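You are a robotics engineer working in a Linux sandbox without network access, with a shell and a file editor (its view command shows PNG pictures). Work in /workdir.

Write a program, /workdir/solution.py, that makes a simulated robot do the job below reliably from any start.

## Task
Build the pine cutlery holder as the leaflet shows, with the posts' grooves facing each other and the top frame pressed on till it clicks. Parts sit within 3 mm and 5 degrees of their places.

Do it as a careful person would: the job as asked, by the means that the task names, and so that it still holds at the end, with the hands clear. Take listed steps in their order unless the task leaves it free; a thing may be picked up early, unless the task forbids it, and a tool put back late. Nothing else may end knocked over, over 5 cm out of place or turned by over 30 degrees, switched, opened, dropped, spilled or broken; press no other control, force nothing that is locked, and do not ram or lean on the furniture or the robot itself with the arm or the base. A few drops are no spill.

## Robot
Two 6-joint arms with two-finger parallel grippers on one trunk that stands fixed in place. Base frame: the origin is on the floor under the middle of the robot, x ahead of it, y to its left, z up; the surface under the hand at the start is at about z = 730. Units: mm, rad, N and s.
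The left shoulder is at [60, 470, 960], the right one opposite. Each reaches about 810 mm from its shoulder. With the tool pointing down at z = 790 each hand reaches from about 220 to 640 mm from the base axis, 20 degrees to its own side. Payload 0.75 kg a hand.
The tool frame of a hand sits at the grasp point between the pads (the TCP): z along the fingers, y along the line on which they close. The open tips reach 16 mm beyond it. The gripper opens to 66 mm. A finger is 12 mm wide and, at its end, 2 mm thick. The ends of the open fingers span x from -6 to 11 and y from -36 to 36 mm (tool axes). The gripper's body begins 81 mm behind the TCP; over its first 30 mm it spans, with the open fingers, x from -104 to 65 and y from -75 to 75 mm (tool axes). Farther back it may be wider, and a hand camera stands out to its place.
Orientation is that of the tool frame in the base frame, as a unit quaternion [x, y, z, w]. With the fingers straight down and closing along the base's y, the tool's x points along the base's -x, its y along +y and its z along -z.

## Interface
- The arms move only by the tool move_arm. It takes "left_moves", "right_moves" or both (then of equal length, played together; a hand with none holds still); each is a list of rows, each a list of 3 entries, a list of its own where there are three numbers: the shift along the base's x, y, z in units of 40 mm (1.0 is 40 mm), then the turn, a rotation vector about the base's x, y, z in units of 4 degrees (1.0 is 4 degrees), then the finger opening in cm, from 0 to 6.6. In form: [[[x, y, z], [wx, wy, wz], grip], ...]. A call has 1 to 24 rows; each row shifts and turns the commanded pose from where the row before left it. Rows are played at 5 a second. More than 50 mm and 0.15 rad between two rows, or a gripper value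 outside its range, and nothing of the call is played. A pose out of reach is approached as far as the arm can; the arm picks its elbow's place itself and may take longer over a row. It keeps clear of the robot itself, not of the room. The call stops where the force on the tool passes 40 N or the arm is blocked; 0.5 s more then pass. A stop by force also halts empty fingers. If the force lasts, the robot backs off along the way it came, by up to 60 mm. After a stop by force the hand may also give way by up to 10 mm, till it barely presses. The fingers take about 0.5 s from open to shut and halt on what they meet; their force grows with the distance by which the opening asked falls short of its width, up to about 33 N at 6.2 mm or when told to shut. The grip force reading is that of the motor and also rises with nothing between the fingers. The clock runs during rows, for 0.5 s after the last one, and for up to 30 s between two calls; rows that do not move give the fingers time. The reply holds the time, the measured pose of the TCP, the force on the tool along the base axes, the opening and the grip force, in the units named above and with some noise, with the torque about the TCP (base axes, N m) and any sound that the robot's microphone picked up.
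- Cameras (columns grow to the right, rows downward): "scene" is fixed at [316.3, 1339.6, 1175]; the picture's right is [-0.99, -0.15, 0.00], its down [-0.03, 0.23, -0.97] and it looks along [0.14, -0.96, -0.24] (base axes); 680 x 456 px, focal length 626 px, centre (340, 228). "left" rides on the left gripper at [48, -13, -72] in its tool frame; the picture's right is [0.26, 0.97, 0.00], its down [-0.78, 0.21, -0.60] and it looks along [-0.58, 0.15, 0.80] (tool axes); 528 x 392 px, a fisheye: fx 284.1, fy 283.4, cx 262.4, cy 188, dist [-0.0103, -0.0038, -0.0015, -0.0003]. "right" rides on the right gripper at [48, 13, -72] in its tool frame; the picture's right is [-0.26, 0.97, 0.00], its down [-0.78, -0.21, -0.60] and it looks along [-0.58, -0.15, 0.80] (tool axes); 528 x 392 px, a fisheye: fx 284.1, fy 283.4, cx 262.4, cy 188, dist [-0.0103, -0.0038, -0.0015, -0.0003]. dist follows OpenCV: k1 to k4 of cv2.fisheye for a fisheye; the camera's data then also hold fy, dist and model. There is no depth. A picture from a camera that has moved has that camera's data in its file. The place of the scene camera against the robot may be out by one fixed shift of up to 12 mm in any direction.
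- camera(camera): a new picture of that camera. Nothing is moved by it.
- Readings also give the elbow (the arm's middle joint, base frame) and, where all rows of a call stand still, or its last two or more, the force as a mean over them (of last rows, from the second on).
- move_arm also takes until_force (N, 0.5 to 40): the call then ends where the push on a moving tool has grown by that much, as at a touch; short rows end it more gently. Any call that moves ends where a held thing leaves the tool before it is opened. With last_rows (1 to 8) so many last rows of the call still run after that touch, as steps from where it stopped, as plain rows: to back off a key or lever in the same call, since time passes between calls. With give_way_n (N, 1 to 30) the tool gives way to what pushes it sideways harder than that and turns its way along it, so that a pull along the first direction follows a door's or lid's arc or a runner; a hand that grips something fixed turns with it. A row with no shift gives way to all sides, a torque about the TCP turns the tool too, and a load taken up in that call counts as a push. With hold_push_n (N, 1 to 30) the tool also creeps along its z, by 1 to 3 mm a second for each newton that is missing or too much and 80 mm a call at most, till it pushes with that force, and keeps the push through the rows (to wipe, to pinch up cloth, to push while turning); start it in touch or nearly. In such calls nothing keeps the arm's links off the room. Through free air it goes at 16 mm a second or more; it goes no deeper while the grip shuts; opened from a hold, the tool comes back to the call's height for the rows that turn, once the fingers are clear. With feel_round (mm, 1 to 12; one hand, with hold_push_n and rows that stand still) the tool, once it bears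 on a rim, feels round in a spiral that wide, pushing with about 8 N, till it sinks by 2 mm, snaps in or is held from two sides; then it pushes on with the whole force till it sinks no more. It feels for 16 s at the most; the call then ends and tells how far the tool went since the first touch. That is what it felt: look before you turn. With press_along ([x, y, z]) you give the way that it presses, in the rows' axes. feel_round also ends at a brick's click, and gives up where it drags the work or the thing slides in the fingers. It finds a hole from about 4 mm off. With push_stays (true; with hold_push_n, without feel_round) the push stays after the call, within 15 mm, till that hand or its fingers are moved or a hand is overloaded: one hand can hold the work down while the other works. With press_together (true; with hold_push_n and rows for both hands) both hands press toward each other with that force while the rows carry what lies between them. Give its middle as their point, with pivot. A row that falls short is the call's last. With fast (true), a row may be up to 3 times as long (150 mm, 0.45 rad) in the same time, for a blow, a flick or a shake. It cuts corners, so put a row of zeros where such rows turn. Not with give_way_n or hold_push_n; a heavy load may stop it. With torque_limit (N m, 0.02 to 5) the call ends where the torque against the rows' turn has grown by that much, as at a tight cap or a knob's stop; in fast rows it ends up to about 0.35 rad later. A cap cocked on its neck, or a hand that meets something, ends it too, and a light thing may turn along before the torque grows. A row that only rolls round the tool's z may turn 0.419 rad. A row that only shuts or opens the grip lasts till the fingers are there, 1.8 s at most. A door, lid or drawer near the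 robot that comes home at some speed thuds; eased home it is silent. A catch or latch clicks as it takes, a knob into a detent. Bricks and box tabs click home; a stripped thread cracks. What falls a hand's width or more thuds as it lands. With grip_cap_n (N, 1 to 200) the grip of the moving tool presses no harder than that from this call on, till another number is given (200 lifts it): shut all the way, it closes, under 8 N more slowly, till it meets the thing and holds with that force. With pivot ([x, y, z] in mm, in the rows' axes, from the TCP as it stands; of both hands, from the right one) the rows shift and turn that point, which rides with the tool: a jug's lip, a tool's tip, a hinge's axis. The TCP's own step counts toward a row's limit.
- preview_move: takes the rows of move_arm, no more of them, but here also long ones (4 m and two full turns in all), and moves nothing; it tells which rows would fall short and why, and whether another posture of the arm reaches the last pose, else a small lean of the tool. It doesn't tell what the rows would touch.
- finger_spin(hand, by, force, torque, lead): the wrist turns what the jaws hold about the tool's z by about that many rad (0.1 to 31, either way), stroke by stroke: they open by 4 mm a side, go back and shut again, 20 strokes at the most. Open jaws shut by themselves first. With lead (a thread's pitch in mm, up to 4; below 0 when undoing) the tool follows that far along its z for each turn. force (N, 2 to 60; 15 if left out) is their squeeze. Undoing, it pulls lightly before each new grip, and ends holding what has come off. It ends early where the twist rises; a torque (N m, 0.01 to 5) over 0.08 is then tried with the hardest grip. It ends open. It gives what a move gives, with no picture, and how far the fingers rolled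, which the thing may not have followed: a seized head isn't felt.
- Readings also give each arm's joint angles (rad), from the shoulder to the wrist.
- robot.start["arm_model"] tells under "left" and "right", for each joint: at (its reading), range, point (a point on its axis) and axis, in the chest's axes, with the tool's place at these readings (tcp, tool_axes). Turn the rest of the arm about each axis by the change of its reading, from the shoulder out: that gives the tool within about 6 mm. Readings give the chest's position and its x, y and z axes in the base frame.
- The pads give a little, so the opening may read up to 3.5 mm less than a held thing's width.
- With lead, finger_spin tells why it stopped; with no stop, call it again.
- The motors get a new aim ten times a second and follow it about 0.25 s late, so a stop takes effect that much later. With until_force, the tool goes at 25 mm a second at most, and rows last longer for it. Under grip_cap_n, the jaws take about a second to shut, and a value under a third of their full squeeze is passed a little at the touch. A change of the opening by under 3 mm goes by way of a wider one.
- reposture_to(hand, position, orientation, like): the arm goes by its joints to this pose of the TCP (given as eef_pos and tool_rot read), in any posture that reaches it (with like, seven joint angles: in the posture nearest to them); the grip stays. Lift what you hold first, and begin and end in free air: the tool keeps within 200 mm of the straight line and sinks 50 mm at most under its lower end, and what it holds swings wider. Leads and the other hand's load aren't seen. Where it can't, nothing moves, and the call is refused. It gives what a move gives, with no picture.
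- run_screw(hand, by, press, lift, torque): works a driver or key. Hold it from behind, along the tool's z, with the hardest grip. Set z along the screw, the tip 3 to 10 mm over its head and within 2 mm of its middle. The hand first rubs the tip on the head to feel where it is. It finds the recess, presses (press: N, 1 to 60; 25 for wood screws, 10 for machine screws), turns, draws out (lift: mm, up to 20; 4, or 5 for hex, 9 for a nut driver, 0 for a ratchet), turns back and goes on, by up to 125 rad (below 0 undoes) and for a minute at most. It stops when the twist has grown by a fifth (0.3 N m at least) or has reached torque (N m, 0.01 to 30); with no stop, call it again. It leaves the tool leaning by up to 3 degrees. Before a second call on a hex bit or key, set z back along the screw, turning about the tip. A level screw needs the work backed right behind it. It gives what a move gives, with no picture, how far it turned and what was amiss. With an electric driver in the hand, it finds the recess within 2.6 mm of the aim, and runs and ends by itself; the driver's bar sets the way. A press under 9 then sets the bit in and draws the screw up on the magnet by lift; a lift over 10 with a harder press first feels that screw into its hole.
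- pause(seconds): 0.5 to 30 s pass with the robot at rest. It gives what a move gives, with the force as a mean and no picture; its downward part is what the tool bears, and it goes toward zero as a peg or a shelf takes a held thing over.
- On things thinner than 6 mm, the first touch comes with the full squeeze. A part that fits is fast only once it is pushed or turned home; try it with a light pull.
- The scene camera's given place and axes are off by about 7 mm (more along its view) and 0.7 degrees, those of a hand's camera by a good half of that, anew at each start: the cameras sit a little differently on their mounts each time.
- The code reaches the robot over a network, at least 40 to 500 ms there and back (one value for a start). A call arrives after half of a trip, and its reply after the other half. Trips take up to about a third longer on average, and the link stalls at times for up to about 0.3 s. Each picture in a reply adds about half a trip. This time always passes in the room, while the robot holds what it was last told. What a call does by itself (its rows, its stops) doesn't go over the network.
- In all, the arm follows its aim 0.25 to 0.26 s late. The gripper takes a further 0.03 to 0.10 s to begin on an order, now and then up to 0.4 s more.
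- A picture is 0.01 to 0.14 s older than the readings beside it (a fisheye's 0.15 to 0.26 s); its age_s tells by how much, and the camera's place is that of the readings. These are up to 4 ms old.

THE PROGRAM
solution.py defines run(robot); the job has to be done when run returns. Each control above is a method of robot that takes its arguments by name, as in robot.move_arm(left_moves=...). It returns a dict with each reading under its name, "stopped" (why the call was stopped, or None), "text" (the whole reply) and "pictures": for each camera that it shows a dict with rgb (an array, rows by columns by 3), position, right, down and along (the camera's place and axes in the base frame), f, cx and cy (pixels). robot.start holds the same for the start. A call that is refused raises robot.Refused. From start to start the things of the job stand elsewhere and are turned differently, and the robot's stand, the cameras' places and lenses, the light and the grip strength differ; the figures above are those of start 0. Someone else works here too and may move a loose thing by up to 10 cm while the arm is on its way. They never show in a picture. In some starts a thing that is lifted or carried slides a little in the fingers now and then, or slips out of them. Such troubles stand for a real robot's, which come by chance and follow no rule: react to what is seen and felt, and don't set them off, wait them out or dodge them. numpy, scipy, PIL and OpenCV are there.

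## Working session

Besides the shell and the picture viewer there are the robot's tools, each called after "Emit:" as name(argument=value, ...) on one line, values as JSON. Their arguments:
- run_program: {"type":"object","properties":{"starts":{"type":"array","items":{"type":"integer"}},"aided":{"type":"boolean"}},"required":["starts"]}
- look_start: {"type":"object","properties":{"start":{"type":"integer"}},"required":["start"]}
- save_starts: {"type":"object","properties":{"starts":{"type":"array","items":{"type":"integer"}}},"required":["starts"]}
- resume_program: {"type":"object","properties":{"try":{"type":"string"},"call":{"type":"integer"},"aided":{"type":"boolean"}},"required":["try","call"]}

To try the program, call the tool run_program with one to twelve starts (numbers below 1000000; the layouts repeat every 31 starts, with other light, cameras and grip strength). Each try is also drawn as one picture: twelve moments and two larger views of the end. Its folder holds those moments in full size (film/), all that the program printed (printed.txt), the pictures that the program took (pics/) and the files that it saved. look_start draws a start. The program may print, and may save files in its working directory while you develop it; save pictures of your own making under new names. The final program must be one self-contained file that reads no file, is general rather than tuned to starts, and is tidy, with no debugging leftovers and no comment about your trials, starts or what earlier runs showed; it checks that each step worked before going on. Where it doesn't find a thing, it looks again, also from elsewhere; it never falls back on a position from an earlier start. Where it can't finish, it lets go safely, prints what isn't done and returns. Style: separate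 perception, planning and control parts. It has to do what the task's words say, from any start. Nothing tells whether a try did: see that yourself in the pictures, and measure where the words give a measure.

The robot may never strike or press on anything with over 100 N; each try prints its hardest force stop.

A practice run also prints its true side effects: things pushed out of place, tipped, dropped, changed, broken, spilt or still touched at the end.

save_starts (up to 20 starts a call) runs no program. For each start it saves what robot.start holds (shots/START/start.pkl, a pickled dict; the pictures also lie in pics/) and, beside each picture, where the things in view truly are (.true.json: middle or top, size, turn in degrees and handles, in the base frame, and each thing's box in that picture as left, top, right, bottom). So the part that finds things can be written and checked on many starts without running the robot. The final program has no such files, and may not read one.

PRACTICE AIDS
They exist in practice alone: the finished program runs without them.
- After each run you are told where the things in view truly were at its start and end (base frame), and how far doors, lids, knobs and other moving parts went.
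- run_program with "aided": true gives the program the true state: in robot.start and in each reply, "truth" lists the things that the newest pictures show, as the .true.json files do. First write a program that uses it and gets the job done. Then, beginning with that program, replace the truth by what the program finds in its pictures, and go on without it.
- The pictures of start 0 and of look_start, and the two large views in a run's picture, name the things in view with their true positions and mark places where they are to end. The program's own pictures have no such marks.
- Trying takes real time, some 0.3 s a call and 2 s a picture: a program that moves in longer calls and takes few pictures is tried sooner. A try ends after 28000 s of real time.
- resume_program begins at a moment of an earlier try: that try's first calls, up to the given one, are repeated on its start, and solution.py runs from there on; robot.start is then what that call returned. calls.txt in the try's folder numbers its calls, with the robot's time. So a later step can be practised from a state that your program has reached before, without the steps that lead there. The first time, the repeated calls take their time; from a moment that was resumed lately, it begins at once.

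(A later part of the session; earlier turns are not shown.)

```bash
cd /workdir; cat dev/src/c_perception.py
```

```text
# ======================================================================================
# Perception
# ======================================================================================


def read_joints(reply, side):
    return joints_for(side, pose(reply[side + '_eef_pos'], Rotation.from_quat(reply[side + '_tool_rot']).as_matrix()))


class Picture:
    """One picture of a hand's camera, with the arms' readings at that moment."""

    def __init__(self, data, reply, side, white=None):
        self.side, self.rgb = side, data['rgb']
        self.focal, self.centre = np.array([data['f'], data['fy']]), np.array([data['cx'], data['cy']])
        self.distortion = data['dist']
        self.joints = {s: read_joints(reply, s) for s in SIDES}
        self.opening = {s: reply[s + '_grip_width'] for s in SIDES}
        self.smooth = cv2.GaussianBlur(self.rgb.astype(np.float32), (0, 0), .6)
        self.white = self.table_colour() if white is None else white
        self.open = self.clear = np.ones(self.rgb.shape[:2], bool)
        self.cues = {}

    def chroma(self):
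        light = np.log(cv2.GaussianBlur(self.smooth, (0, 0), .8) + 4)
        return np.dstack([light[..., 0] - light[..., 1], light[..., 1] - light[..., 2]])

    def table_colour(self):
        """The chroma of the bright yellowish table top, against which the camera's colour cast is taken out."""
        chroma, green = self.chroma(), self.smooth[..., 1]
        yellowish = chroma[..., 1] > .18
        return np.median(chroma[yellowish & (green >= np.percentile(green[yellowish], 50))], axis=0) \
            if yellowish.mean() > .05 else None

    def project(self, points):
        """Pixels of points in the camera's frame."""
        off_axis = np.hypot(points[..., 0], points[..., 1]) + 1e-9
        angle = np.arctan2(off_axis, points[..., 2])
        square, k = np.minimum(angle * angle, 2), self.distortion
        radius = angle * (1 + square * (k[0] + square * (k[1] + square * (k[2] + square * k[3]))))
        return points[..., :2] * (radius / off_axis)[..., None] * self.focal + self.centre

    def cells(self, pixels):
        height, width = self.clear.shape
        return np.clip(pixels[..., 1] + .5, 0, height - 1).astype(int), np.clip(pixels[..., 0] + .5, 0, width - 1).astype(int)

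    def beside(self, pieces):
        """The pixels that are clear of the picture's rim and of these convex pieces (in the camera's frame)."""
        covered = np.zeros(self.clear.shape, np.uint8)
        for piece in pieces:
            points = between_corners(piece, 7)
            points = points[points[:, 2] > .2 * np.linalg.norm(points, axis=1)]
            if len(points) > 2:
                cv2.fillConvexPoly(covered, cv2.convexHull(self.project(points).round().astype(np.int32)), 1)
        covered[[0, -1]] = covered[:, [0, -1]] = 1
        rows, columns = np.indices(covered.shape)
        covered[np.hypot(columns - self.centre[0], rows - self.centre[1]) > 290] = 1
        return cv2.dilate(covered, np.ones((7, 7))) == 0

    def cue_maps(self, blur):
        """Per pixel: how strongly and which way an edge runs (2 maps), and how like each material it is (-1 to 1)."""
        if 0 not in self.cues:
            light = np.log(self.smooth + 12)
            gx, gy = cv2.Sobel(light, -1, 1, 0) / 8, cv2.Sobel(light, -1, 0, 1) / 8
            energy = (gx * gx + gy * gy).sum(2) + .035 ** 2
            chroma = self.chroma() - (self.white if self.white is not None else (.07, .32))
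            yellow = chroma[..., 1]
            red = chroma[..., 0] - .24 * yellow
            ramp = lambda value, width: np.clip(value / width, -1, 1)
            pine = np.minimum.reduce([ramp(red - .018, .015), ramp(.1 - red, .03), ramp(yellow + .08, .05)])
            grey = np.minimum(ramp(-.05 - red, .025), ramp(-.18 - yellow, .06))
            maps = [(gy * gy - gx * gx).sum(2) / energy, -2 * (gx * gy).sum(2) / energy,
                    pine, ramp(red - .1, .03), grey]
            self.cues[0] = np.dstack(maps).astype(np.float32)
        if blur not in self.cues:
            self.cues[blur] = cv2.GaussianBlur(self.cues[0] * self.clear[..., None], (0, 0), blur, borderType=cv2.BORDER_CONSTANT)
            self.cues[blur][..., :2] *= np.sqrt(blur)
        return self.cues[blur]

    def likeness(self, marks, frames, blur):
        """How well the picture bears out the marks, for each of the frames that carry them into the camera's."""
        points, directions, spots, materials = marks
        maps, frames = self.cue_maps(blur), frames.astype(np.float32)
        pixels = self.project(carry(frames, points))
        run = self.project(carry(frames, points + directions)) - pixels
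        u, v, edge = run[..., 0], run[..., 1], maps[self.cells(pixels)]
        length = np.hypot(u, v) + 1e-6
        along = (edge[..., 0] * (u * u - v * v) + edge[..., 1] * 2 * u * v) / length
        return along.sum(1) / length.sum(1) + .5 * maps[self.cells(self.project(carry(frames, spots))) + (1 + materials,)].mean(1)

    def find_edges(self, points, directions, runs, reach, strong=12):
        """For each run of points (in the camera's frame), how far across it the picture's edge lies.

        Returns each run's first index, its middle, the pixels that it moves across itself for each mm
        along the camera's axes, the edge's offset in pixels, and how plain that edge is (0 to 1).
        """
        pixels = self.project(points)
        along = self.project(points + .1 * directions) - pixels
        length = np.linalg.norm(along, axis=1)
        along /= length[:, None] + 1e-9
        across = along[:, ::-1] * (-1, 1)
        gains = np.stack([((self.project(points + .05 * axis) - pixels) * across).sum(1) / .05 for axis in np.eye(3)], 1)
        stations = np.arange(-reach - 1.5, reach + 1.6, .5)
        profile = 0
        for shift in (-.7, .7):
            grid = (pixels + shift * along)[:, None] + stations[:, None] * across[:, None]
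            profile += cv2.remap(self.smooth, grid.astype(np.float32), None, cv2.INTER_CUBIC, borderMode=cv2.BORDER_REPLICATE) / 2
        first = np.flatnonzero(np.r_[True, np.diff(runs) != 0])
        count = np.diff(np.r_[first, len(runs)])
        mean = lambda values: (np.add.reduceat(values, first).T / count).T
        profile = np.maximum(mean(profile), 1)
        slope = np.linalg.norm(profile[:, 2:] - profile[:, :-2], axis=2)
        stations = stations[2:-2]
        peaks = (slope[:, 1:-1] >= slope[:, 2:]) & (slope[:, 1:-1] > slope[:, :-2])
        merit = peaks * np.minimum(slope[:, 1:-1], strong) * np.exp(-.5 * (stations / (.6 * reach)) ** 2)
        best, rows = merit.argmax(1), np.arange(len(first))
        before, top, after = (slope[rows, best + k] for k in range(3))
        shifts = stations[best] + .25 * (before - after) / np.minimum(before - 2 * top + after, -1e-6)
        plain = (merit.max(1) > 0) * np.clip((top - 2) / 6, 0, 1) * np.minimum(mean(length) * count * 4, 1)
        return first, mean(points), mean(gains), shifts, plain


class Body:
    """Something with a pose: in the room (no parent), on another body, or on a hand (parent 'left' or 'right').

    A body that is held by its parent stays near a home pose; its play is the covariance about that.
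    """

    def __init__(self, name, shape, slot):
        self.name, self.shape, self.slot = name, shape, slice(slot, slot + 6)
        self.parent, self.local, self.known = None, np.eye(4), False
        self.home = self.play = None

    def root(self):
        return self.parent.root() if isinstance(self.parent, Body) else self


def spread(shift, height, tilt, yaw):
    """Standard deviations of a pose in its own frame, from mm and degrees."""
    return np.array([shift, shift, height, tilt * DEG, tilt * DEG, yaw * DEG])


SLIP = np.array([.1, .02, .14, .07 * DEG, .2 * DEG, .04 * DEG])     # how a part moves between the pads, in their frame
SLIDING = np.array([1, 0, 1, 0, 1, 0])                              # which of those motions last; the pads undo the others


class Scene:
    """Where everything is, kept by a Kalman filter that is fed with the edges in the hands' pictures.

    Besides the bodies' poses it keeps what the arms' readings miss: an offset for each joint, which
    drifts as the arm moves, and the way each camera sits on its hand.
    """

    def __init__(self, joints):
        self.joints, self.joints_seen = dict(joints), dict(joints)
        self.offsets = {side: np.zeros(6) for side in SIDES}
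        self.offset_slot = {side: slice(6 * k, 6 * k + 6) for k, side in enumerate(SIDES)}
        self.covariance = np.diag(np.tile([.01, .012, .015, .04, .04, .05], 2) ** 2)
        self.nodes, self.random = [], np.random.default_rng(0)
        self.cameras = {side: self.add(side + ' camera', None) for side in SIDES}
        for side, camera in self.cameras.items():
            self.put(camera, side, camera_mount(side), spread(3, 4.5, .35, .45))

    # ---- bookkeeping

    def add(self, name, shape):
        self.nodes.append(Body(name, shape, len(self.covariance)))
        self.covariance = np.pad(self.covariance, (0, 6))
        self.loosen(self.nodes[-1], np.ones(6))
        return self.nodes[-1]

    def put(self, body, parent, local, deviations, tied=False):
        body.parent, body.local, body.known = parent, local, True
        body.home, body.play = (local, np.diag(np.square(deviations))) if tied else (None, None)
        self.covariance[body.slot] = self.covariance[:, body.slot] = 0
        self.loosen(body, deviations)

    def loosen(self, body, deviations):
        self.covariance[body.slot, body.slot] += np.diag(np.square(deviations) + 1e-10)

    def grip(self, body, side, grasp):
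        """Takes a body to be in a hand by about this grasp, centred and squared by the pads."""
        self.put(body, side, self.slid(invert(grasp), invert(self.pose(side)) @ self.pose(body)), np.zeros(6), tied=True)
        body.play = self.slip(body, (.5, .3, .5, .3 * DEG, .8 * DEG, .3 * DEG))
        self.covariance[body.slot, body.slot] += body.play

    @staticmethod
    def slid(local, towards):
        """A held body's pose after sliding between the pads as near as it can to another."""
        return PADS @ nudge(offset(PADS, towards @ invert(local) @ PADS) * SLIDING) @ invert(PADS) @ local

    @staticmethod
    def slip(body, deviations):
        """The covariance of a held body's pose for deviations in the pads' frame."""
        motion = twists_of(invert(body.local) @ PADS) * deviations
        return motion @ motion.T

    def let_move(self, body, amount):
        """Allows for a body having slid between the pads; or on the table, with the readings being farther off too."""
        if body.parent in SIDES:
            self.covariance[body.slot, body.slot] += self.slip(body, np.minimum(amount, (99, 10, 99, 10, 99, 10)) * SLIP)
        else:
            self.loosen(body, amount * spread(.3, 0, 0, .22))

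    def let_swing(self, body, pivot, angle):
        """Allows for a body having turned on the table about a point of its own."""
        motion = twists_of(pose(pivot))[:, 5] * angle
        self.covariance[body.slot, body.slot] += np.outer(motion, motion)

    def rattle(self, share=.25):
        """Forgets a share of what is known of held bodies' poses beyond that they are near their homes."""
        kept = np.sqrt(1 - share)
        for body in [body for body in self.nodes if body.home is not None]:
            body.local = blend(body.home, body.local, kept)
            self.covariance[body.slot] *= kept
            self.covariance[:, body.slot] *= kept
            self.covariance[body.slot, body.slot] += share * body.play

    def let_drift(self, side, amount):
        """Allows for an arm's offsets having changed as on a way of so many rad."""
        slot = self.offset_slot[side]
        self.covariance[slot, slot] += np.diag(np.square([.001, .002, .002, .003, .003, .003]) * amount)

    def forget(self, body):
        body.known = False

    def bodies(self):
        return [body for body in self.nodes if body.shape and body.known and body.root().known]

    def family(self, head):
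        return [body for body in self.bodies() if body is head or body.parent is head]

    def save(self):
        return dict(self.offsets), [(node.parent, node.local, node.known) for node in self.nodes], self.covariance.copy()

    def restore(self, saved, step=None):
        """Goes back to saved poses, or to those moved by a step of the filter's state."""
        step = np.zeros(len(self.covariance)) if step is None else step
        self.offsets = {side: saved[0][side] + step[self.offset_slot[side]] for side in SIDES}
        for node, (parent, local, known) in zip(self.nodes, saved[1]):
            node.parent, node.local, node.known = parent, local @ nudge(step[node.slot]), known
        self.covariance = saved[2].copy()

    def pose(self, node, joints=None):
        """The true pose of a body or of a hand's tool."""
        if node is None:
            return np.eye(4)
        if node in SIDES:
            return tool_at(node, (joints or self.joints)[node] + self.offsets[node])
        return self.pose(node.parent, joints) @ node.local

    def twists(self, node, joints):
        """How each entry of the filter's state moves a body or a tool."""
        if isinstance(node, Body):
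            result = self.twists(node.parent, joints)
            result[:, node.slot] = twists_of(self.pose(node, joints))
            return result
        result = np.zeros((6, len(self.covariance)))
        if node:
            _, axes, points = arm_chain(node, joints[node] + self.offsets[node])
            result[:, self.offset_slot[node]] = np.c_[np.cross(points, axes), axes].T
        return result

    def sighting(self, picture, body):
        """A body's pose in a picture's camera frame, and how the filter's state moves it there."""
        camera = self.cameras[picture.side]
        to_camera = invert(self.pose(camera, picture.joints))
        motion = twists_of(to_camera) @ (self.twists(body, picture.joints) - self.twists(camera, picture.joints))
        return to_camera @ self.pose(body, picture.joints), motion

    # ---- what a picture should show

    def take_in(self, picture):
        """Allows for what may have changed since the last picture, and masks the grippers."""
        self.rattle()
        for side in SIDES:
            self.let_drift(side, np.linalg.norm(picture.joints[side] - self.joints_seen[side]) + .02)
        self.joints_seen = dict(picture.joints)
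        self.mask(picture)

    def mask(self, picture):
        """Marks which pixels are clear of the other hand (open), and of the camera's own fingers too (clear)."""
        side, other = picture.side, OTHER[picture.side]
        to_camera = invert(self.pose(self.cameras[side], picture.joints))
        own, others = ([carry(to_camera @ self.pose(hand, picture.joints), piece) for piece in pieces] for hand, pieces in (
< truncated lines 286-313 >
...ight(picture, body, points) if only_in_sight else np.flatnonzero(points[:, 2] > 6.5))
                            for points in (shape.points, shape.spots))
            values = (carry(place, shape.points[edges]), shape.directions[edges] @ place[:3, :3].T,
                      carry(place, shape.spots[spots]), shape.spot_materials[spots])
            for column, value in zip(columns, values):
                column.append(value)
        points, directions, spots, materials = (np.concatenate(column) for column in columns)
        if min(len(points), len(spots)) < 8:
            return None
        some, few = self.random.permutation(len(points))[:count], self.random.permutation(len(spots))[:count]
        return points[some].astype(np.float32), directions[some].astype(np.float32), spots[few].astype(np.float32), materials[few]

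    # ---- fitting

    def rough_step(self, picture, bodies, step, covariance):
        """Where bodies that move as one may be too far off for the edge fit, searches the picture for them.

        The search keeps to what the covariance allows. Returns the step and covariance that result.
        """
        eye = self.pose(self.cameras[picture.side], picture.joints)
        marks = self.marks(picture, bodies, eye)
        if marks is None:
            return step, covariance
        middle = pose(marks[0].mean(0))
        motion = twists_of(invert(middle)) @ self.sighting(picture, bodies[0])[1]
        doubt = motion @ covariance @ motion.T + 1e-10 * np.eye(6)
        mean, scatter = np.zeros(6), 2 * doubt
        for attempt in range(14):
            trials = self.random.multivariate_normal(mean, scatter, 500 if attempt < 3 else 200, method='cholesky')
            frames = middle @ nudge(trials) @ invert(middle)
            wander = np.linalg.norm(picture.project(carry(frames[:40], marks[0][:40])).std(0), axis=1).mean()
            if wander < (2.0 if attempt == 0 else .8):
                break
            merit = picture.likeness(marks, frames, 6 if wander > 12 else 3 if wander > 4 else 1.5)
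            merit -= .004 * (trials @ np.linalg.inv(doubt) * trials).sum(1)
            best = trials[np.argsort(-merit)[:25]]
            mean, scatter = best.mean(0), .8 * np.cov(best.T) + .2 * scatter
        if attempt == 0:
            return step, covariance
        gain = covariance @ motion.T @ np.linalg.inv(doubt)
        return step + gain @ mean, covariance - .98 * gain @ doubt @ gain.T

    def edge_rows(self, picture, body, index, reach):
        """The filter's measurements for some of a body's edge points: Jacobian, offsets, plainness, precision."""
        shape = body.shape
        frame, motion = self.sighting(picture, body)
        first, middles, gains, offsets, plain = picture.find_edges(
            carry(frame, shape.points[index]), shape.directions[index] @ frame[:3, :3].T, shape.run[index], reach)
        lines = shape.line[index][first]
        variance = (.2 ** 2 + .1 ** 2 * (gains ** 2).sum(1)) * (1 + .4 * np.bincount(lines)[lines])
        return np.c_[gains, np.cross(middles, gains)] @ motion, offsets, plain, 1 / variance

    def finger_rows(self, picture, reach):
        """The same for the edges of the camera's own open fingers, which tell how it sits on the hand."""
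        points, directions, _ = finger_outline(picture.opening[picture.side])
        camera = self.cameras[picture.side]
        frame = invert(camera.local)
        _, middles, gains, offsets, plain = picture.find_edges(
            carry(frame, points), directions @ frame[:3, :3].T, np.arange(len(points)) // 2, reach, strong=60)
        jacobian = np.zeros((len(offsets), len(self.covariance)))
        jacobian[:, camera.slot] = -np.c_[gains, np.cross(middles, gains)]
        return jacobian, offsets, plain, np.full(len(offsets), 1 / .7 ** 2)

    def settle(self, measure, reaches, step=None):
        """The filter's update, repeated with a shrinking reach while the model closes in on the edges."""
        saved, prior = self.save(), np.linalg.inv(self.covariance)
        step = np.zeros(len(prior)) if step is None else step
        for reach in reaches:
            self.restore(saved, step)
            rows = measure(reach)
            if not rows:
                return
            jacobian, offsets, plain, precision = (np.concatenate(column) for column in zip(*rows))
            wanted = offsets + jacobian @ step
            for width in (.6, .35, .25, .25):
                weights = plain * precision / (1 + ((wanted - jacobian @ step) / (width * reach + .2)) ** 2) ** 2
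                information = prior + jacobian.T @ (jacobian * weights[:, None])
                step = np.linalg.solve(information, jacobian.T @ (weights * wanted))
        self.restore(saved, step)
        covariance = np.linalg.inv(information)
        self.covariance = (covariance + covariance.T) / 2

    def fit(self, picture, bodies):
        """Brings the estimate in line with what the picture shows of these bodies."""
        saved, step, covariance = self.save(), np.zeros(len(self.covariance)), self.covariance
        for root in sorted({body.root() for body in bodies}, key=lambda root: (np.trace(covariance[root.slot, root.slot]), root.name)):
            step, covariance = self.rough_step(picture, [body for body in bodies if body.root() is root], step, covariance)
            self.restore(saved, step)
        shown = {body: self.in_sight(picture, body, body.shape.points) for body in bodies}
        self.restore(saved)
        self.settle(lambda reach: [self.edge_rows(picture, body, index, reach) for body, index in shown.items() if len(index) > 3],
                    (5, 3, 2, 2), step)

    def fit_mount(self, picture):
        """Finds how the camera sits on its hand from the dark fingers' outline. Tells whether that was plain to see."""
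        saved, camera = self.save(), self.cameras[picture.side]
        points, directions, inside = finger_outline(picture.opening[picture.side])
        outward = np.cross(directions, points - camera.local[:3, 3])
        outward *= (np.sign((outward * (points - inside)).sum(1)) / np.linalg.norm(outward, axis=1))[:, None]
        shifts = np.array(list(itertools.product(np.arange(-18, 18.1, 1.5), repeat=3)))
        light = cv2.GaussianBlur(np.log(picture.smooth.mean(2) + 12), (0, 0), 1.5)
        beyond, within = (light[picture.cells(picture.project(carry(invert(camera.local), points + s * outward) - shifts[:, None]))]
                          for s in (1.2, -1.2))
        step = np.zeros(len(self.covariance))
        step[camera.slot][:3] = shifts[np.clip(beyond - within, -.3, .3).mean(1).argmax()]
        self.settle(lambda reach: [self.finger_rows(picture, reach)], (7, 5, 3, 2), step)
        _, offsets, plain, _ = self.finger_rows(picture, 3)
        found = ((np.abs(offsets) < 1.5) & (plain > .1)).mean() > .7
        if not found:
            self.restore(saved)
        self.mask(picture)
        return found

    def support(self, picture, body):
        """How many runs of the body's edges are in sight, the share of their length that is found, and of its colour."""
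        shape, frame = body.shape, self.sighting(picture, body)[0]
        edges, spots = self.in_sight(picture, body, shape.points), self.in_sight(picture, body, shape.spots)
        cells = picture.cells(picture.project(carry(frame, shape.spots[spots])))
        tint = (picture.cue_maps(0)[cells + (1 + shape.spot_materials[spots],)] > 0).sum() / max(len(spots), 1)
        if len(edges) <= 3:
            return 0, 0.0, tint
        _, offsets, plain, _ = self.edge_rows(picture, body, edges, 2)
        ends = [picture.project(carry(frame, shape.points[edges] + k * shape.directions[edges])) for k in (0, 1)]
        lengths = np.bincount(np.unique(shape.run[edges], return_inverse=True)[1], np.linalg.norm(ends[1] - ends[0], axis=1))
        return len(offsets), np.average(np.clip((1.3 - np.abs(offsets)) / .8, 0, 1) * (plain > .1), weights=np.minimum(lengths, 20)), tint

    def merit(self, picture, bodies):
        """The share of the bodies' edges in sight that the picture shows, less if the colours disagree."""
        runs, edges, tint = np.array([self.support(picture, body) for body in bodies]).T
        return (runs @ edges - np.maximum(0, .5 * runs.sum() - runs @ tint)) / max(runs.sum(), 16)

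    def shows(self, picture, body):
        """Whether the picture bears out the body; None if too little of it should be in sight."""
        runs, edges, tint = self.support(picture, body)
        return None if runs < 12 else bool(edges > .45 and edges + min(tint, .7) > 1.05)

    def track(self, picture, head, amounts, focus=None, origin=None):
        """Fits a thing and what stands on it, allowing it to have moved by ever greater amounts till it fits well.

        Last of all it starts again from the origin, if one is given. Returns the merit of the best fit,
        in which the focus counts as much as all else; None if little is in sight.
        """
        before, family, outcomes = self.save(), self.family(head), []
        runs = self.runs_in_sight(picture, family)
        judged = [family] + ([[focus]] if focus and self.runs_in_sight(picture, [focus]) >= 16 else [])
        tries = [(head.local, amount) for amount in amounts] + [(origin, amounts[-1])] * (origin is not None)
        for start, amount in tries if runs >= 16 else tries[:1]:
            self.restore(before)
            head.local = start
            self.let_move(head, amount)
            if head.parent is None and outcomes:
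                self.let_drift(picture.side, (amount / 4) ** 2)
            self.fit(picture, family)
            merit = np.mean([self.merit(picture, bodies) for bodies in judged])
            outcomes.append((merit - (.03 + 1 / max(runs, 1)) * len(outcomes), merit, amount, self.save()))
            if merit > (.7 if head.parent is None or len(outcomes) > 1 else .9):
                break
        _, merit, amount, outcome = max(outcomes, key=lambda outcome: outcome[0])
        self.restore(outcome)
        if head.parent in SIDES and amount >= 4:
            head.home = self.slid(head.home, head.local)
        return merit if runs >= 16 else None

    def candidates(self, picture, body, centre, radius, yaws, count=4):
        """The likeliest upright poses of a body, with what stands on it, within a square about a centre."""
        self.put(body, None, pose(), np.ones(6))
        marks = self.marks(picture, self.family(body), pose(), 120, only_in_sight=False)
        grid, to_camera = body.shape.size / 11, invert(self.pose(self.cameras[picture.side], picture.joints))
        steps = np.arange(-radius, radius + 1, grid)
        frames = np.array([[upright(0, 0, centre[2], yaw)] for yaw in yaws]).repeat(len(steps) ** 2, axis=1)
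        frames[..., :2, 3] = np.array(list(itertools.product(steps, steps))) + centre[:2]
        merits = np.concatenate([picture.likeness(marks, to_camera @ batch, round(grid / 3)) for batch in frames])
        frames, best = np.concatenate(frames), []
        for _ in range(count):
            best.append(frames[merits.argmax()])
            alike = np.abs(frames[:, :2, 0] @ best[-1][:2, 0]) > np.cos(25 * DEG)
            merits[alike & (np.linalg.norm(frames[:, :2, 3] - best[-1][:2, 3], axis=1) < 3 * grid)] = -np.inf
        return best

    def locate(self, picture, body, centre, radius, yaws):
        """Searches for a body that stands about level near the centre. Tells whether the picture bears it out."""
        saved, outcomes = self.save(), []
        tilt = 2.5 if body.shape is FRAME else .1
        for candidate in self.candidates(picture, body, centre, radius, yaws):
            self.restore(saved)
            self.put(body, None, candidate, spread(body.shape.size / 18, .2 + tilt, tilt, 5))
            self.fit(picture, self.family(body))
            runs, edges, tint = np.array([self.support(picture, member) for member in self.family(body)]).T
            merit = runs @ (edges + tint) / max(runs.sum(), 70)
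            if merit > 1.3:
                outcomes.append((merit + self.support(picture, body)[1], self.save()))
        self.restore(max(outcomes, key=lambda outcome: outcome[0], default=(0, saved))[1])
        return bool(outcomes)


PLAY = {POST: spread(.5, .3, .3, 1.5), WIDE_PANEL: spread(.6, .3, .3, .4), NARROW_PANEL: spread(.6, .3, .3, .6), FRAME: spread(1, 2, 1, .6)}


class Kit:
    """The kit's things in a scene, and which places are filled so far."""

    def __init__(self, scene):
        self.scene, self.filled, self.slots = scene, {}, {}
        self.base, self.frame = scene.add('base', BASE), scene.add('top frame', FRAME)
        self.boards = [scene.add('post board', POST_BOARD), scene.add('panel board', PANEL_BOARD)]
        self.parts, self.racks = [self.frame], {}
        for board, rack in zip(self.boards, (POST_RACK, PANEL_RACK)):
            for shape, x, y, yaw in rack:
                self.parts.append(scene.add(f'part {len(self.parts)}', shape))
                self.racks[self.parts[-1]] = board, upright(x, y, BOARD_THICKNESS, yaw)
                self.shelve(self.parts[-1])

    def shelve(self, part):
        """Takes a part to stand in its rack."""
        self.scene.put(part, *self.racks[part], spread(.7, .2, .4, .7), tied=True)

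    def spare(self, shape):
        return [part for part in self.parts if part.shape is shape and part.known and part not in self.filled.values()]

    def steps_left(self):
        steps = [[place for place in step if place not in self.filled] for step in LEAFLET]
        return [step for step in steps if step]

    def settle(self, place, slot, part, proud=0.0):
        """Takes a part to be in its slot, anywhere within the play of its fit, or up to so high above it."""
        self.filled[place], self.slots[part] = part, slot
        self.scene.put(part, self.base, raised(slot, proud / 2), PLAY[part.shape] + spread(0, proud / 2, 0, 0), tied=True)

    def unsettle(self, part):
        self.filled = {place: other for place, other in self.filled.items() if other is not part}

    def seat(self, place, slot):
        """The slot in the room, shifted and turned to suit the parts that hold it as they really stand."""
        holders = [(self.scene.pose(part), self.slots[part], part.shape) for part in self.filled.values()]
        base = self.scene.pose(self.base)
        if place.shape is POST:
            return base @ slot
        mouths, moved = carry(raised(slot, place.mouth - 1), place.mates), []
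        for mouth in mouths:
            real, ideal, _ = min(holders, key=lambda holder: holder[2].distance(carry(invert(holder[1]), mouth[None]))[0])
            moved.append(carry(invert(base @ slot) @ real @ invert(ideal), mouth)[:2] @ (1, 1j))
        moved = np.array(moved)
        yaw = np.angle(moved @ (place.mates[:, :2] @ (1, -1j)))
        return base @ slot @ upright(moved.mean().real, moved.mean().imag, 0, yaw)
```

```bash
cd /workdir; sed -n 280,320p dev/src/c_perception.py; cat dev/src/d_planning.py
```

```text
    def mask(self, picture):
        """Marks which pixels are clear of the other hand (open), and of the camera's own fingers too (clear)."""
        side, other = picture.side, OTHER[picture.side]
        to_camera = invert(self.pose(self.cameras[side], picture.joints))
        own, others = ([carry(to_camera @ self.pose(hand, picture.joints), piece) for piece in pieces] for hand, pieces in (
            (side, gripper_pieces(picture.opening[side])[0]), (other, sum(gripper_pieces(picture.opening[other]), []))))
        picture.open = picture.beside(others)
        picture.clear, picture.cues = picture.open & picture.beside(own), {}

    def in_sight(self, picture, body, points):
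        """The indices of those points on a body that the picture should show."""
        camera = self.cameras[picture.side]
        eye = self.pose(camera, picture.joints)
        points = carry(self.pose(body, picture.joints), points)
        seen = carry(invert(eye), points)
        cells = picture.cells(picture.project(seen))
        index = np.flatnonzero(picture.open[cells])
        index = index[picture.clear[cells][index] | ~fingers_hide(camera.local[:3, 3], carry(camera.local, seen[index]), picture.opening[picture.side])]
        for other in self.bodies():
            if len(index):
                to_other = invert(self.pose(other, picture.joints))
                index = index[~other.shape.hides(carry(to_other, eye[:3, 3]), carry(to_other, points[index]))]
        return index

    def runs_in_sight(self, picture, bodies):
        return sum(len(set(body.shape.run[self.in_sight(picture, body, body.shape.points)])) for body in bodies)

    def marks(self, picture, bodies, frame, count=250, only_in_sight=True):
        """A sample of the bodies' edges and spots in the given frame, for Picture.likeness."""
        columns = [], [], [], []
        for body in bodies:
            shape, place = body.shape, invert(frame) @ self.pose(body, picture.joints)
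            edges, spots = ((self.in_sight(picture, body, points) if only_in_sight else np.flatnonzero(points[:, 2] > 6.5))
                            for points in (shape.points, shape.spots))
            values = (carry(place, shape.points[edges]), shape.directions[edges] @ place[:3, :3].T,
                      carry(place, shape.spots[spots]), shape.spot_materials[spots])
            for column, value in zip(columns, values):
                column.append(value)
        points, directions, spots, materials = (np.concatenate(column) for column in columns)
        if min(len(points), len(spots)) < 8:
# ======================================================================================
# Planning
# ======================================================================================

JOINT_LOW, JOINT_HIGH = np.array([-2.9, -1.7, .57, -2.9, .45, -2.9]), np.array([2.9, 1.19, 2.9, 2.9, 2.1, 2.9])
EASY_REACH, HOPELESS = 585.0, 12.0
DAB_LIFT = 26.0                                     # how far the command goes up between two tries at a fit
TRAVEL_Z = TABLE_Z + POST_FOOT + DOWEL_TOP + 25     # whatever travels stays above this height
FINGER_ROOM = 11.0                                  # between an open finger and the part that it takes


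def reaches(side, tools):
    joints = joints_for(side, tools)
    return ((joints > JOINT_LOW) & (joints < JOINT_HIGH)).all(-1)


def strain(wrist):
    """The cost of having the wrist that far from the shoulder."""
    distance = np.linalg.norm(wrist, axis=-1)
    return (np.maximum(0, distance - 560) / 40) ** 2 + np.maximum(0, distance - 586) / 3


def capped(cost):
    """A cost that grows ever more slowly, up to that of what cannot be done."""
    return HOPELESS - HOPELESS / (1 + cost / HOPELESS)


def lifted(side, tool, height):
    """The tool raised, and drawn in towards the shoulder where the arm would not reach otherwise."""
    wrist = wrist_of(side, raised(tool, height))
    limit, out = max(EASY_REACH, np.linalg.norm(wrist_of(side, tool))), np.linalg.norm(wrist[:2])
    excess = max(0, out - np.sqrt(limit ** 2 - wrist[2] ** 2))
    return pose((*(-wrist[:2] * excess / out), height)) @ tool


def view_of(side, target, swing, distance, hang):
    """A pose from which the hand's camera sees a point in the part of its picture that the fingers leave free."""
    ahead = carry(camera_mount(side), distance * np.array([0, -.24, .97]))
    heading = bearing(side, target) + swing - SIGN[side] * 15 * DEG
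    tools = [hand_pose(target, heading, lean * DEG) @ pose(-ahead) for lean in range(0, 36, 5)]
    tools = [lifted(side, tool, max(0, TRAVEL_Z + hang - tool[2, 3])) for tool in tools]
    return min(tools, key=lambda tool: strain(wrist_of(side, tool)))


class Grasps:
    """The ways to hold a shape: the tool's poses in its frame, the widths between the pads, and costs.

    Each is given by the point at which the tool's axis meets the shape's top, the headings, how deep
    the fingertips go, and the width. All come with every lean that the part allows. A grasp costs
    more if the hand's camera has neither of the part's lower corners in view.
    """

    def __init__(self, ways, most_lean, lift_out, corner=0.0):
        options = [(hand_pose(point, heading * DEG, lean * DEG) @ pose((-2, 0, depth - 16)), width,
                    (lean / 25) ** 2 * (1 if lean > 0 else 1.5) + extra)
                   for point, headings, depth, width, extra in ways for heading in headings
                   for lean in range(-30, most_lean + 1, 5)]
        self.tools, self.widths, self.costs = (np.array(column) for column in zip(*options))
        self.lift_out = lift_out
        if corner:
            rays = np.array([carry(invert(tool), np.outer((-1, 1), corner * X)) for tool in self.tools]) - camera_mount('left')[:3, 3]
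            angles = np.sort(np.arctan2(-rays[..., 0], rays[..., 2]), axis=1) / DEG
            self.costs += np.minimum(np.maximum(0, np.abs(angles - 12) - 6) / 6 + (0, .4), 1).min(1)


GRASPS = {POST: Grasps([((0, 0, 86), (0, 90, 180, 270), 16, 18, 0)], 45, 20, 3),
          WIDE_PANEL: Grasps([((x, 0, PANEL_HEIGHT), (0, 180), 26, 6, abs(x) / 200) for x in (-37, -27, 27, 37)], 30, 25, 57.5),
          NARROW_PANEL: Grasps([((x, 0, PANEL_HEIGHT), (0, 180), 26, 6, abs(x) / 200) for x in (-11, 0, 11)], 30, 25, 32.5),
          FRAME: Grasps([((0, 0, 28), (90, 270), 21, 12, 0), ((0, 0, 28), (0, 180), 13, 54, .5)], 30, 12)}


def opening_for(width):
    return min(66.0, width + 2 * FINGER_ROOM)


def gaps_to(tools, opening, cloud):
    """How near the gripper comes to each point of a cloud in any of the poses."""
    local = (cloud - tools[:, None, :3, 3]) @ tools[:, :3, :3]
    near = (np.abs(local - (-25, 0, -105)) < (115, 90, 135)).all(2)
    gaps = np.full(near.shape, np.inf)
    gaps[near] = np.min([(local[near] @ faces[:, :3].T + faces[:, 3]).max(1) for faces in gripper_faces(opening)[0]], axis=0)
    return gaps.min(0)


class Transfer:
    """One way to take a part to a place: by which arm, with which grasp, into which slot."""

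    def __init__(self, side, part, place, slot, index, cost):
        self.side, self.part, self.place, self.slot, self.cost = side, part, place, slot, cost
        self.grasp, self.width = GRASPS[part.shape].tools[index], GRASPS[part.shape].widths[index]
        self.blockers = None


class Push:
    """A push with the shut fingertips against a side of the base, and how the base should go under it."""

    GYRATION, TIP_RADIUS, TIP_HEIGHT, RUN_UP = 70.0, 8.0, 11.0, 12.0

    def __init__(self, normal, depth, offset, length):
        self.normal = normal
        self.point = -depth * normal + offset * np.cross(Z, normal)
        lever = np.cross(self.point, normal)[2] / self.GYRATION
        travel = length / (1 + lever ** 2) / 4
        half = upright(0, 0, 0, travel * lever / self.GYRATION / 2)
        self.motion = np.array([np.linalg.matrix_power(half @ pose(travel * normal) @ half, k) for k in range(5)])

    def track(self, base):
        """Where the fingers' axis passes the height of the base's top, from the run-up to the end."""
        centre = self.point - self.TIP_RADIUS * self.normal + BASE_THICKNESS * Z
        return np.r_[[carry(base, centre - self.RUN_UP * self.normal)], carry(base @ self.motion, centre[None])[:, 0]]

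    def tools(self, base, heading, lean):
        tips = 16 - (BASE_THICKNESS - self.TIP_HEIGHT - 5 * np.sin(abs(lean))) / np.cos(lean)
        return np.array([hand_pose(point, heading, lean) @ pose((-3, 0, -tips)) for point in self.track(base)])


PUSHES = [Push(sign * normal, depth, offset, length)
          for normal, depth, offsets in ((X, 80, (-42, -20, 0, 20, 42)), (Y, 55, (-66, -42, -20, 0, 20, 42, 66)))
          for sign in (-1, 1) for offset in offsets for length in (15, 30, 55, 90)]
BASE_RIM = np.array([(x, y, 0) for x in np.linspace(-80, 80, 9) for y in np.linspace(-55, 55, 7) if abs(x) == 80 or abs(y) == 55])
BOARD_CORNERS = np.array([(145 * i, 135 * j, 0) for i, j in CORNERS])


class Planner:
    """Chooses transfers and pushes for the kit as it stands.

    The strip of table that the boards and the base cover at first is the room to work in: in front of
    it the table may end, and behind it other things stand.
    """

    def __init__(self, kit):
        self.kit, self.scene = kit, kit.scene
        covered = np.concatenate([carry(self.scene.pose(board), BOARD_CORNERS) for board in kit.boards]
                                 + [carry(self.scene.pose(kit.base), BASE_RIM)])
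        self.front, self.back = covered[:, 0].min(), covered[:, 0].max()
        self.dead_ends = []

    # ---- keeping clear

    def obstacles(self, places=()):
        """A cloud of points on all that stands on the table or is to fill the places, and each point's owner."""
        things = [(body, carry(self.scene.pose(body), body.shape.skin)) for body in self.scene.bodies() if body.parent not in SIDES]
        things += [(place, carry(self.scene.pose(self.kit.base) @ place.slots[0], place.shape.skin)) for place in places]
        return np.concatenate([cloud for _, cloud in things]), np.repeat([owner for owner, _ in things], [len(cloud) for _, cloud in things])

    def in_room(self, tools, opening):
        x, _, z = carry(tools, gripper_faces(opening)[1]).reshape(-1, 3).T
        height = z - TABLE_Z
        return height.min() > 2 and (x - self.back < np.where(height < 90, 45, 75 + .5 * height)).all()

    def blockers(self, side, tools, opening, obstacles, margin=5.0):
        """What is in the gripper's way in these poses and as it rises from the first and the last; None is the room."""
        tools = np.array(list(tools) + [lifted(side, tools[end], height) for end in {0, len(tools) - 1} for height in (20, 45, 75)])
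        cloud, owners = obstacles
        return set(owners[gaps_to(tools, opening, cloud) < margin]) | (set() if self.in_room(tools, opening) else {None})

    # ---- transfers

    def pick_costs(self, side, part):
        grasps = GRASPS[part.shape]
        tools = self.scene.pose(part) @ grasps.tools
        clear = raised(tools, grasps.lift_out)
        return np.where(reaches(side, tools) & reaches(side, clear), grasps.costs + strain(wrist_of(side, clear)), np.inf)

    def transfers(self, part, place):
        """All that the arms can reach, cheapest first."""
        options = []
        for side, slot in itertools.product(SIDES, place.slots):
            tools = self.scene.pose(self.kit.base) @ slot @ GRASPS[part.shape].tools
            high = raised(tools, place.hover)
            twist = np.abs(joints_for(side, high)[:, 5]) + np.abs(joints_for(side, self.scene.pose(part) @ GRASPS[part.shape].tools)[:, 5])
            costs = self.pick_costs(side, part) + strain(wrist_of(side, high)) + .02 * twist ** 2
            options += [Transfer(side, part, place, slot, index, costs[index])
                        for index in np.flatnonzero(reaches(side, tools) & reaches(side, raised(high, DAB_LIFT - 10)) & np.isfinite(costs))]
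        return sorted(options, key=lambda transfer: transfer.cost)

    def is_free(self, transfer, obstacles, absent):
        if transfer.blockers is None:
            side, opening = transfer.side, opening_for(transfer.width)
            ends = self.scene.pose(transfer.part), self.scene.pose(self.kit.base) @ transfer.slot
            transfer.blockers = set().union(*(self.blockers(side, [end @ transfer.grasp], opening, obstacles) for end in ends))
        return transfer.blockers <= absent

    def plan_transfer(self):
        """The first of the cheapest sequence of transfers for the leaflet's present step, or None."""
        places = self.kit.steps_left()[0]
        parts, obstacles = self.kit.spare(places[0].shape), self.obstacles(places)
        options = {pair: self.transfers(*pair) for pair in itertools.product(parts, places)}

        @functools.cache
        def finish(taken, empty):
            outcomes = [(HOPELESS * len(empty) * (1 + .1 * len(empty)), None)]
            for part, place in [(part, place) for part, place in options if part not in taken and place in empty]:
                absent = taken | empty | {part}
                transfer = next((option for option in options[part, place] if self.is_free(option, obstacles, absent)), None)
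                if transfer:
                    far = np.linalg.norm(carry(self.scene.pose(self.kit.base), transfer.slot[:3, 3]) - SHOULDER[transfer.side])
                    cost = capped(transfer.cost) * (1 + .1 * len(empty)) - 3e-4 * far * len(empty)
                    outcomes.append((cost + finish(taken | {part}, empty - {place})[0], transfer))
            return min(outcomes, key=lambda outcome: outcome[0])

        return finish(frozenset(), frozenset(places))[1]

    # ---- bringing the base within reach

    def awkwardness(self, bases, rest):
        """For each pose of the base, about what the next transfer would cost, and a share of those after it."""
        total = np.zeros(len(bases))
        for number, places in enumerate(self.kit.steps_left()):
            parts = self.kit.spare(places[0].shape)
            costs = np.full((len(parts), len(places), len(bases)), np.inf)
            for side in SIDES if parts else ():
                picks = np.array([self.pick_costs(side, part) for part in parts])
                useful = picks.min(0) < min(picks.min(1).max() + 3, HOPELESS)
                for k, slot in [(k, slot) for k, place in enumerate(places) for slot in place.slots if useful.any()]:
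                    tools = raised(slot, places[k].hover) @ GRASPS[places[k].shape].tools[useful]
                    wrists = carry(bases, tools[:, :3, 3] - HAND * tools[:, :3, 2]) - SHOULDER[side]
                    backward = ((tools[:, :3, 0] @ bases[:, :2, :3].transpose(0, 2, 1)) * wrists[..., :2]).sum(2) > 350
                    costs[:, k] = np.minimum(costs[:, k], (picks[:, None, useful] + strain(wrists) + 9 * backward).min(2))
            orders = np.array(list(itertools.permutations(range(len(parts)), len(places))))
            if len(orders):
                chosen = capped(costs)[orders, np.arange(len(places))]
                total += (.12 * chosen.sum(1) if number else rest * chosen.sum(1) + (1 - rest) * chosen.min(1)).min(0)
        for count, dead_end in self.dead_ends:
            if count == len(self.kit.filled):
                total += HOPELESS * (np.linalg.norm(carry(bases, BASE_RIM) - carry(dead_end, BASE_RIM), axis=2).max(1) < 25)
        return total

    def shun(self):
        """Notes that the next part cannot be fitted with the base where it is."""
        self.dead_ends.append((len(self.kit.filled), self.scene.pose(self.kit.base)))

    def crowding(self, bases):
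        """The cost of the base coming near a board or the ends of the room."""
        rims = carry(bases, BASE_RIM)
        gaps = [(np.abs(carry(invert(self.scene.pose(board)), rims)[..., :2]) - BOARD_CORNERS[2, :2]).max(2).min(1) - 7
                for board in self.kit.boards] + [rims[..., 0].min(1) - self.front, self.back - rims[..., 0].max(1)]
        return .01 * (np.minimum(gaps, 0) ** 2).sum(0)

    def slides(self, count=200, effort=1.0):
        """The ways along which the base could slide to better poses, and what each would gain."""
        base = self.scene.pose(self.kit.base)
        steps = np.array(list(itertools.product(range(-180, 181, 12), range(-96, 97, 8), range(-168, 169, 12))), float)

        def moved(steps):
            bases = np.tile(base, steps.shape[:-1] + (1, 1))
            bases[..., :3, :3] = about_z(steps[..., 2] * DEG) @ base[:3, :3]
            bases[..., :2, 3] += steps[..., :2]
            return bases

        steps = steps[self.crowding(moved(steps)) < 1]
        gains = (self.awkwardness(base[None], .5) - self.awkwardness(moved(steps), .5) - self.crowding(moved(steps))
                 - effort - np.abs(steps) @ (.001, .001, .004))
        best = np.argsort(-gains)[:(gains > 0).sum()]
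        best = best[np.unique((len(best) * np.linspace(0, 1, count, endpoint=False) ** 3).astype(int))] if len(best) else best
        shares = np.linspace(0, 1, 9)[:, None]
        bulges = np.array(list(itertools.product((0, 18, 36), (0, -18, 18, -36, 36), [0])))[:, None] * np.sin(np.pi * shares) ** .5
        ways = moved(steps[best, None, None] * shares + bulges)
        squeezes = self.crowding(ways.reshape(-1, 4, 4)).reshape(ways.shape[:3]).max(2) - self.crowding(base[None])
        squeezes = 2 * np.maximum(squeezes, 0) + .003 * np.abs(bulges).sum(2).max(1)
        return ways[np.arange(len(best)), squeezes.argmin(1)], gains[best] - squeezes.min(1)

    def plan_slide(self):
        """A fitted part to slide the base by, as a transfer to its own place, and the base's way; or None."""
        ways, gains = self.slides()
        ways, gains, options = ways[gains > 0], gains[gains > 0], []
        cloud, owners = obstacles = self.obstacles()
        aside = np.isin(owners, self.scene.family(self.kit.base), invert=True)
        for side, (place, part) in itertools.product(SIDES, self.kit.filled.items() if len(ways) else ()):
            picks = self.pick_costs(side, part) + .5 * (part.shape is POST)
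            for index in np.flatnonzero(picks < 6):
                handle = Transfer(side, part, place, self.kit.slots[part], index, picks[index])
                tools = ways @ handle.slot @ handle.grasp
                steady = np.abs(np.diff(joints_for(side, tools), axis=1)).max((1, 2)) < 1
                merits = (gains - .15 * (handle.cost + strain(wrist_of(side, tools)).max(1))) * steady * reaches(side, raised(tools, 20)).all(1)
                options += [(merits[k], handle, ways[k]) for k in np.argsort(-merits)[:3] if merits[k] > 0]
        for _, handle, way in sorted(options, key=lambda option: -option[0]):
            if self.is_free(handle, obstacles, {handle.part}) and not self.blockers(
                    handle.side, way @ handle.slot @ handle.grasp, opening_for(handle.width), (cloud[aside], owners[aside]), 10):
                return handle, way
        return None

    def push_by(self, push, obstacles):
        """The arm and the tool's poses for a push, or None if no arm can make it."""
        base, options = self.scene.pose(self.kit.base), []
        for side, swing, lean in itertools.product(SIDES, range(-150, 151, 30), range(-30, 41, 10)):
            tools = push.tools(base, bearing(side, base[:3, 3]) + swing * DEG, lean * DEG)
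            if reaches(side, tools).all():
                options.append(((lean / 25) ** 2 + (swing / 120) ** 2 + strain(wrist_of(side, tools)).max(), side, tools))
        others = tuple(column[obstacles[1] != self.kit.base] for column in obstacles)
        return next(((side, tools) for _, side, tools in sorted(options, key=lambda option: option[0])
                     if not self.blockers(side, tools, 0.0, others, margin=10)), None)

    def plan_push(self, depth=4, beam=50, effort=.4):
        """The first push of the best short series, with its arm and poses; None if the base is best left alone."""
        motions = np.array([push.motion[1:] for push in PUSHES])
        points = np.array([push.point for push in PUSHES])
        bases, spent, firsts = self.scene.pose(self.kit.base)[None], np.zeros(1), None
        stay, merits = (self.awkwardness(bases, .1) + self.crowding(bases))[0], np.full(len(PUSHES), np.inf)
        for _ in range(depth):
            paths = (bases[:, None, None] @ motions).reshape(-1, 4, 4, 4)
            far = np.min([np.linalg.norm((carry(bases, points) - SHOULDER[side])[..., :2], axis=2) for side in SIDES], axis=0)
            spent = (spent[:, None] + effort + (np.maximum(0, far - 640) / 30) ** 2).ravel() \
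                + self.crowding(paths.reshape(-1, 4, 4)).reshape(-1, 4).max(1)
            bases, firsts = paths[:, -1], np.arange(len(PUSHES)) if firsts is None else np.repeat(firsts, len(PUSHES))
            order = np.argsort(spent)
            cells = np.round(np.c_[bases[:, :2, 3] / 8, bases[:, :2, 0] * 10][order])
            keep = order[np.unique(cells, axis=0, return_index=True)[1]]
            keep = keep[spent[keep] < stay]
            if not len(keep):
                break
            totals = spent[keep] + self.awkwardness(bases[keep], .1)
            np.minimum.at(merits, firsts[keep], totals)
            keep = keep[np.argsort(totals)[:beam]]
            bases, spent, firsts = bases[keep], spent[keep], firsts[keep]
        obstacles = self.obstacles()
        for index in np.argsort(merits)[:(merits < stay - effort).sum()]:
            way = self.push_by(PUSHES[index], obstacles)
            if way:
                return PUSHES[index], *way
        return None


class Aim:
    """Where to try a fit next, given that the pictures may be a little off and which tries were blocked."""

    def __init__(self, place):
        self.place, random = place, np.random.default_rng(1)
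        scale = np.where(np.arange(600) < 450, 1, 2.6)[:, None]
        self.guesses = random.normal(size=(600, 3)) * (*(.5 * place.play), .25 / max(np.abs(place.mates).max(), 30)) * scale
        self.weights, self.blocked, self.point = np.ones(len(self.guesses)), 0, np.zeros(3)

    def worst(self, misses):
        """How far the worst mate is off as a share of its play, for misses in x, y and yaw."""
        mates = self.place.mates[:, 1::-1] * (-1, 1)
        return np.abs((misses[..., None, :2] + misses[..., None, 2:] * mates) / self.place.play).max((-1, -2))

    def chance(self, misses, blur):
        return 1 / (1 + np.exp(np.clip((self.worst(misses) - 1) / blur, -30, 30)))

    def blocked_at(self, miss):
        self.blocked += 1
        self.weights *= 1 - .7 * self.chance(miss - self.guesses, .2)
        tries = np.r_[np.zeros((1, 3)), self.guesses[::3]]
        self.point = tries[(self.chance(tries[:, None] - self.guesses, .4) @ self.weights).argmax()]
```

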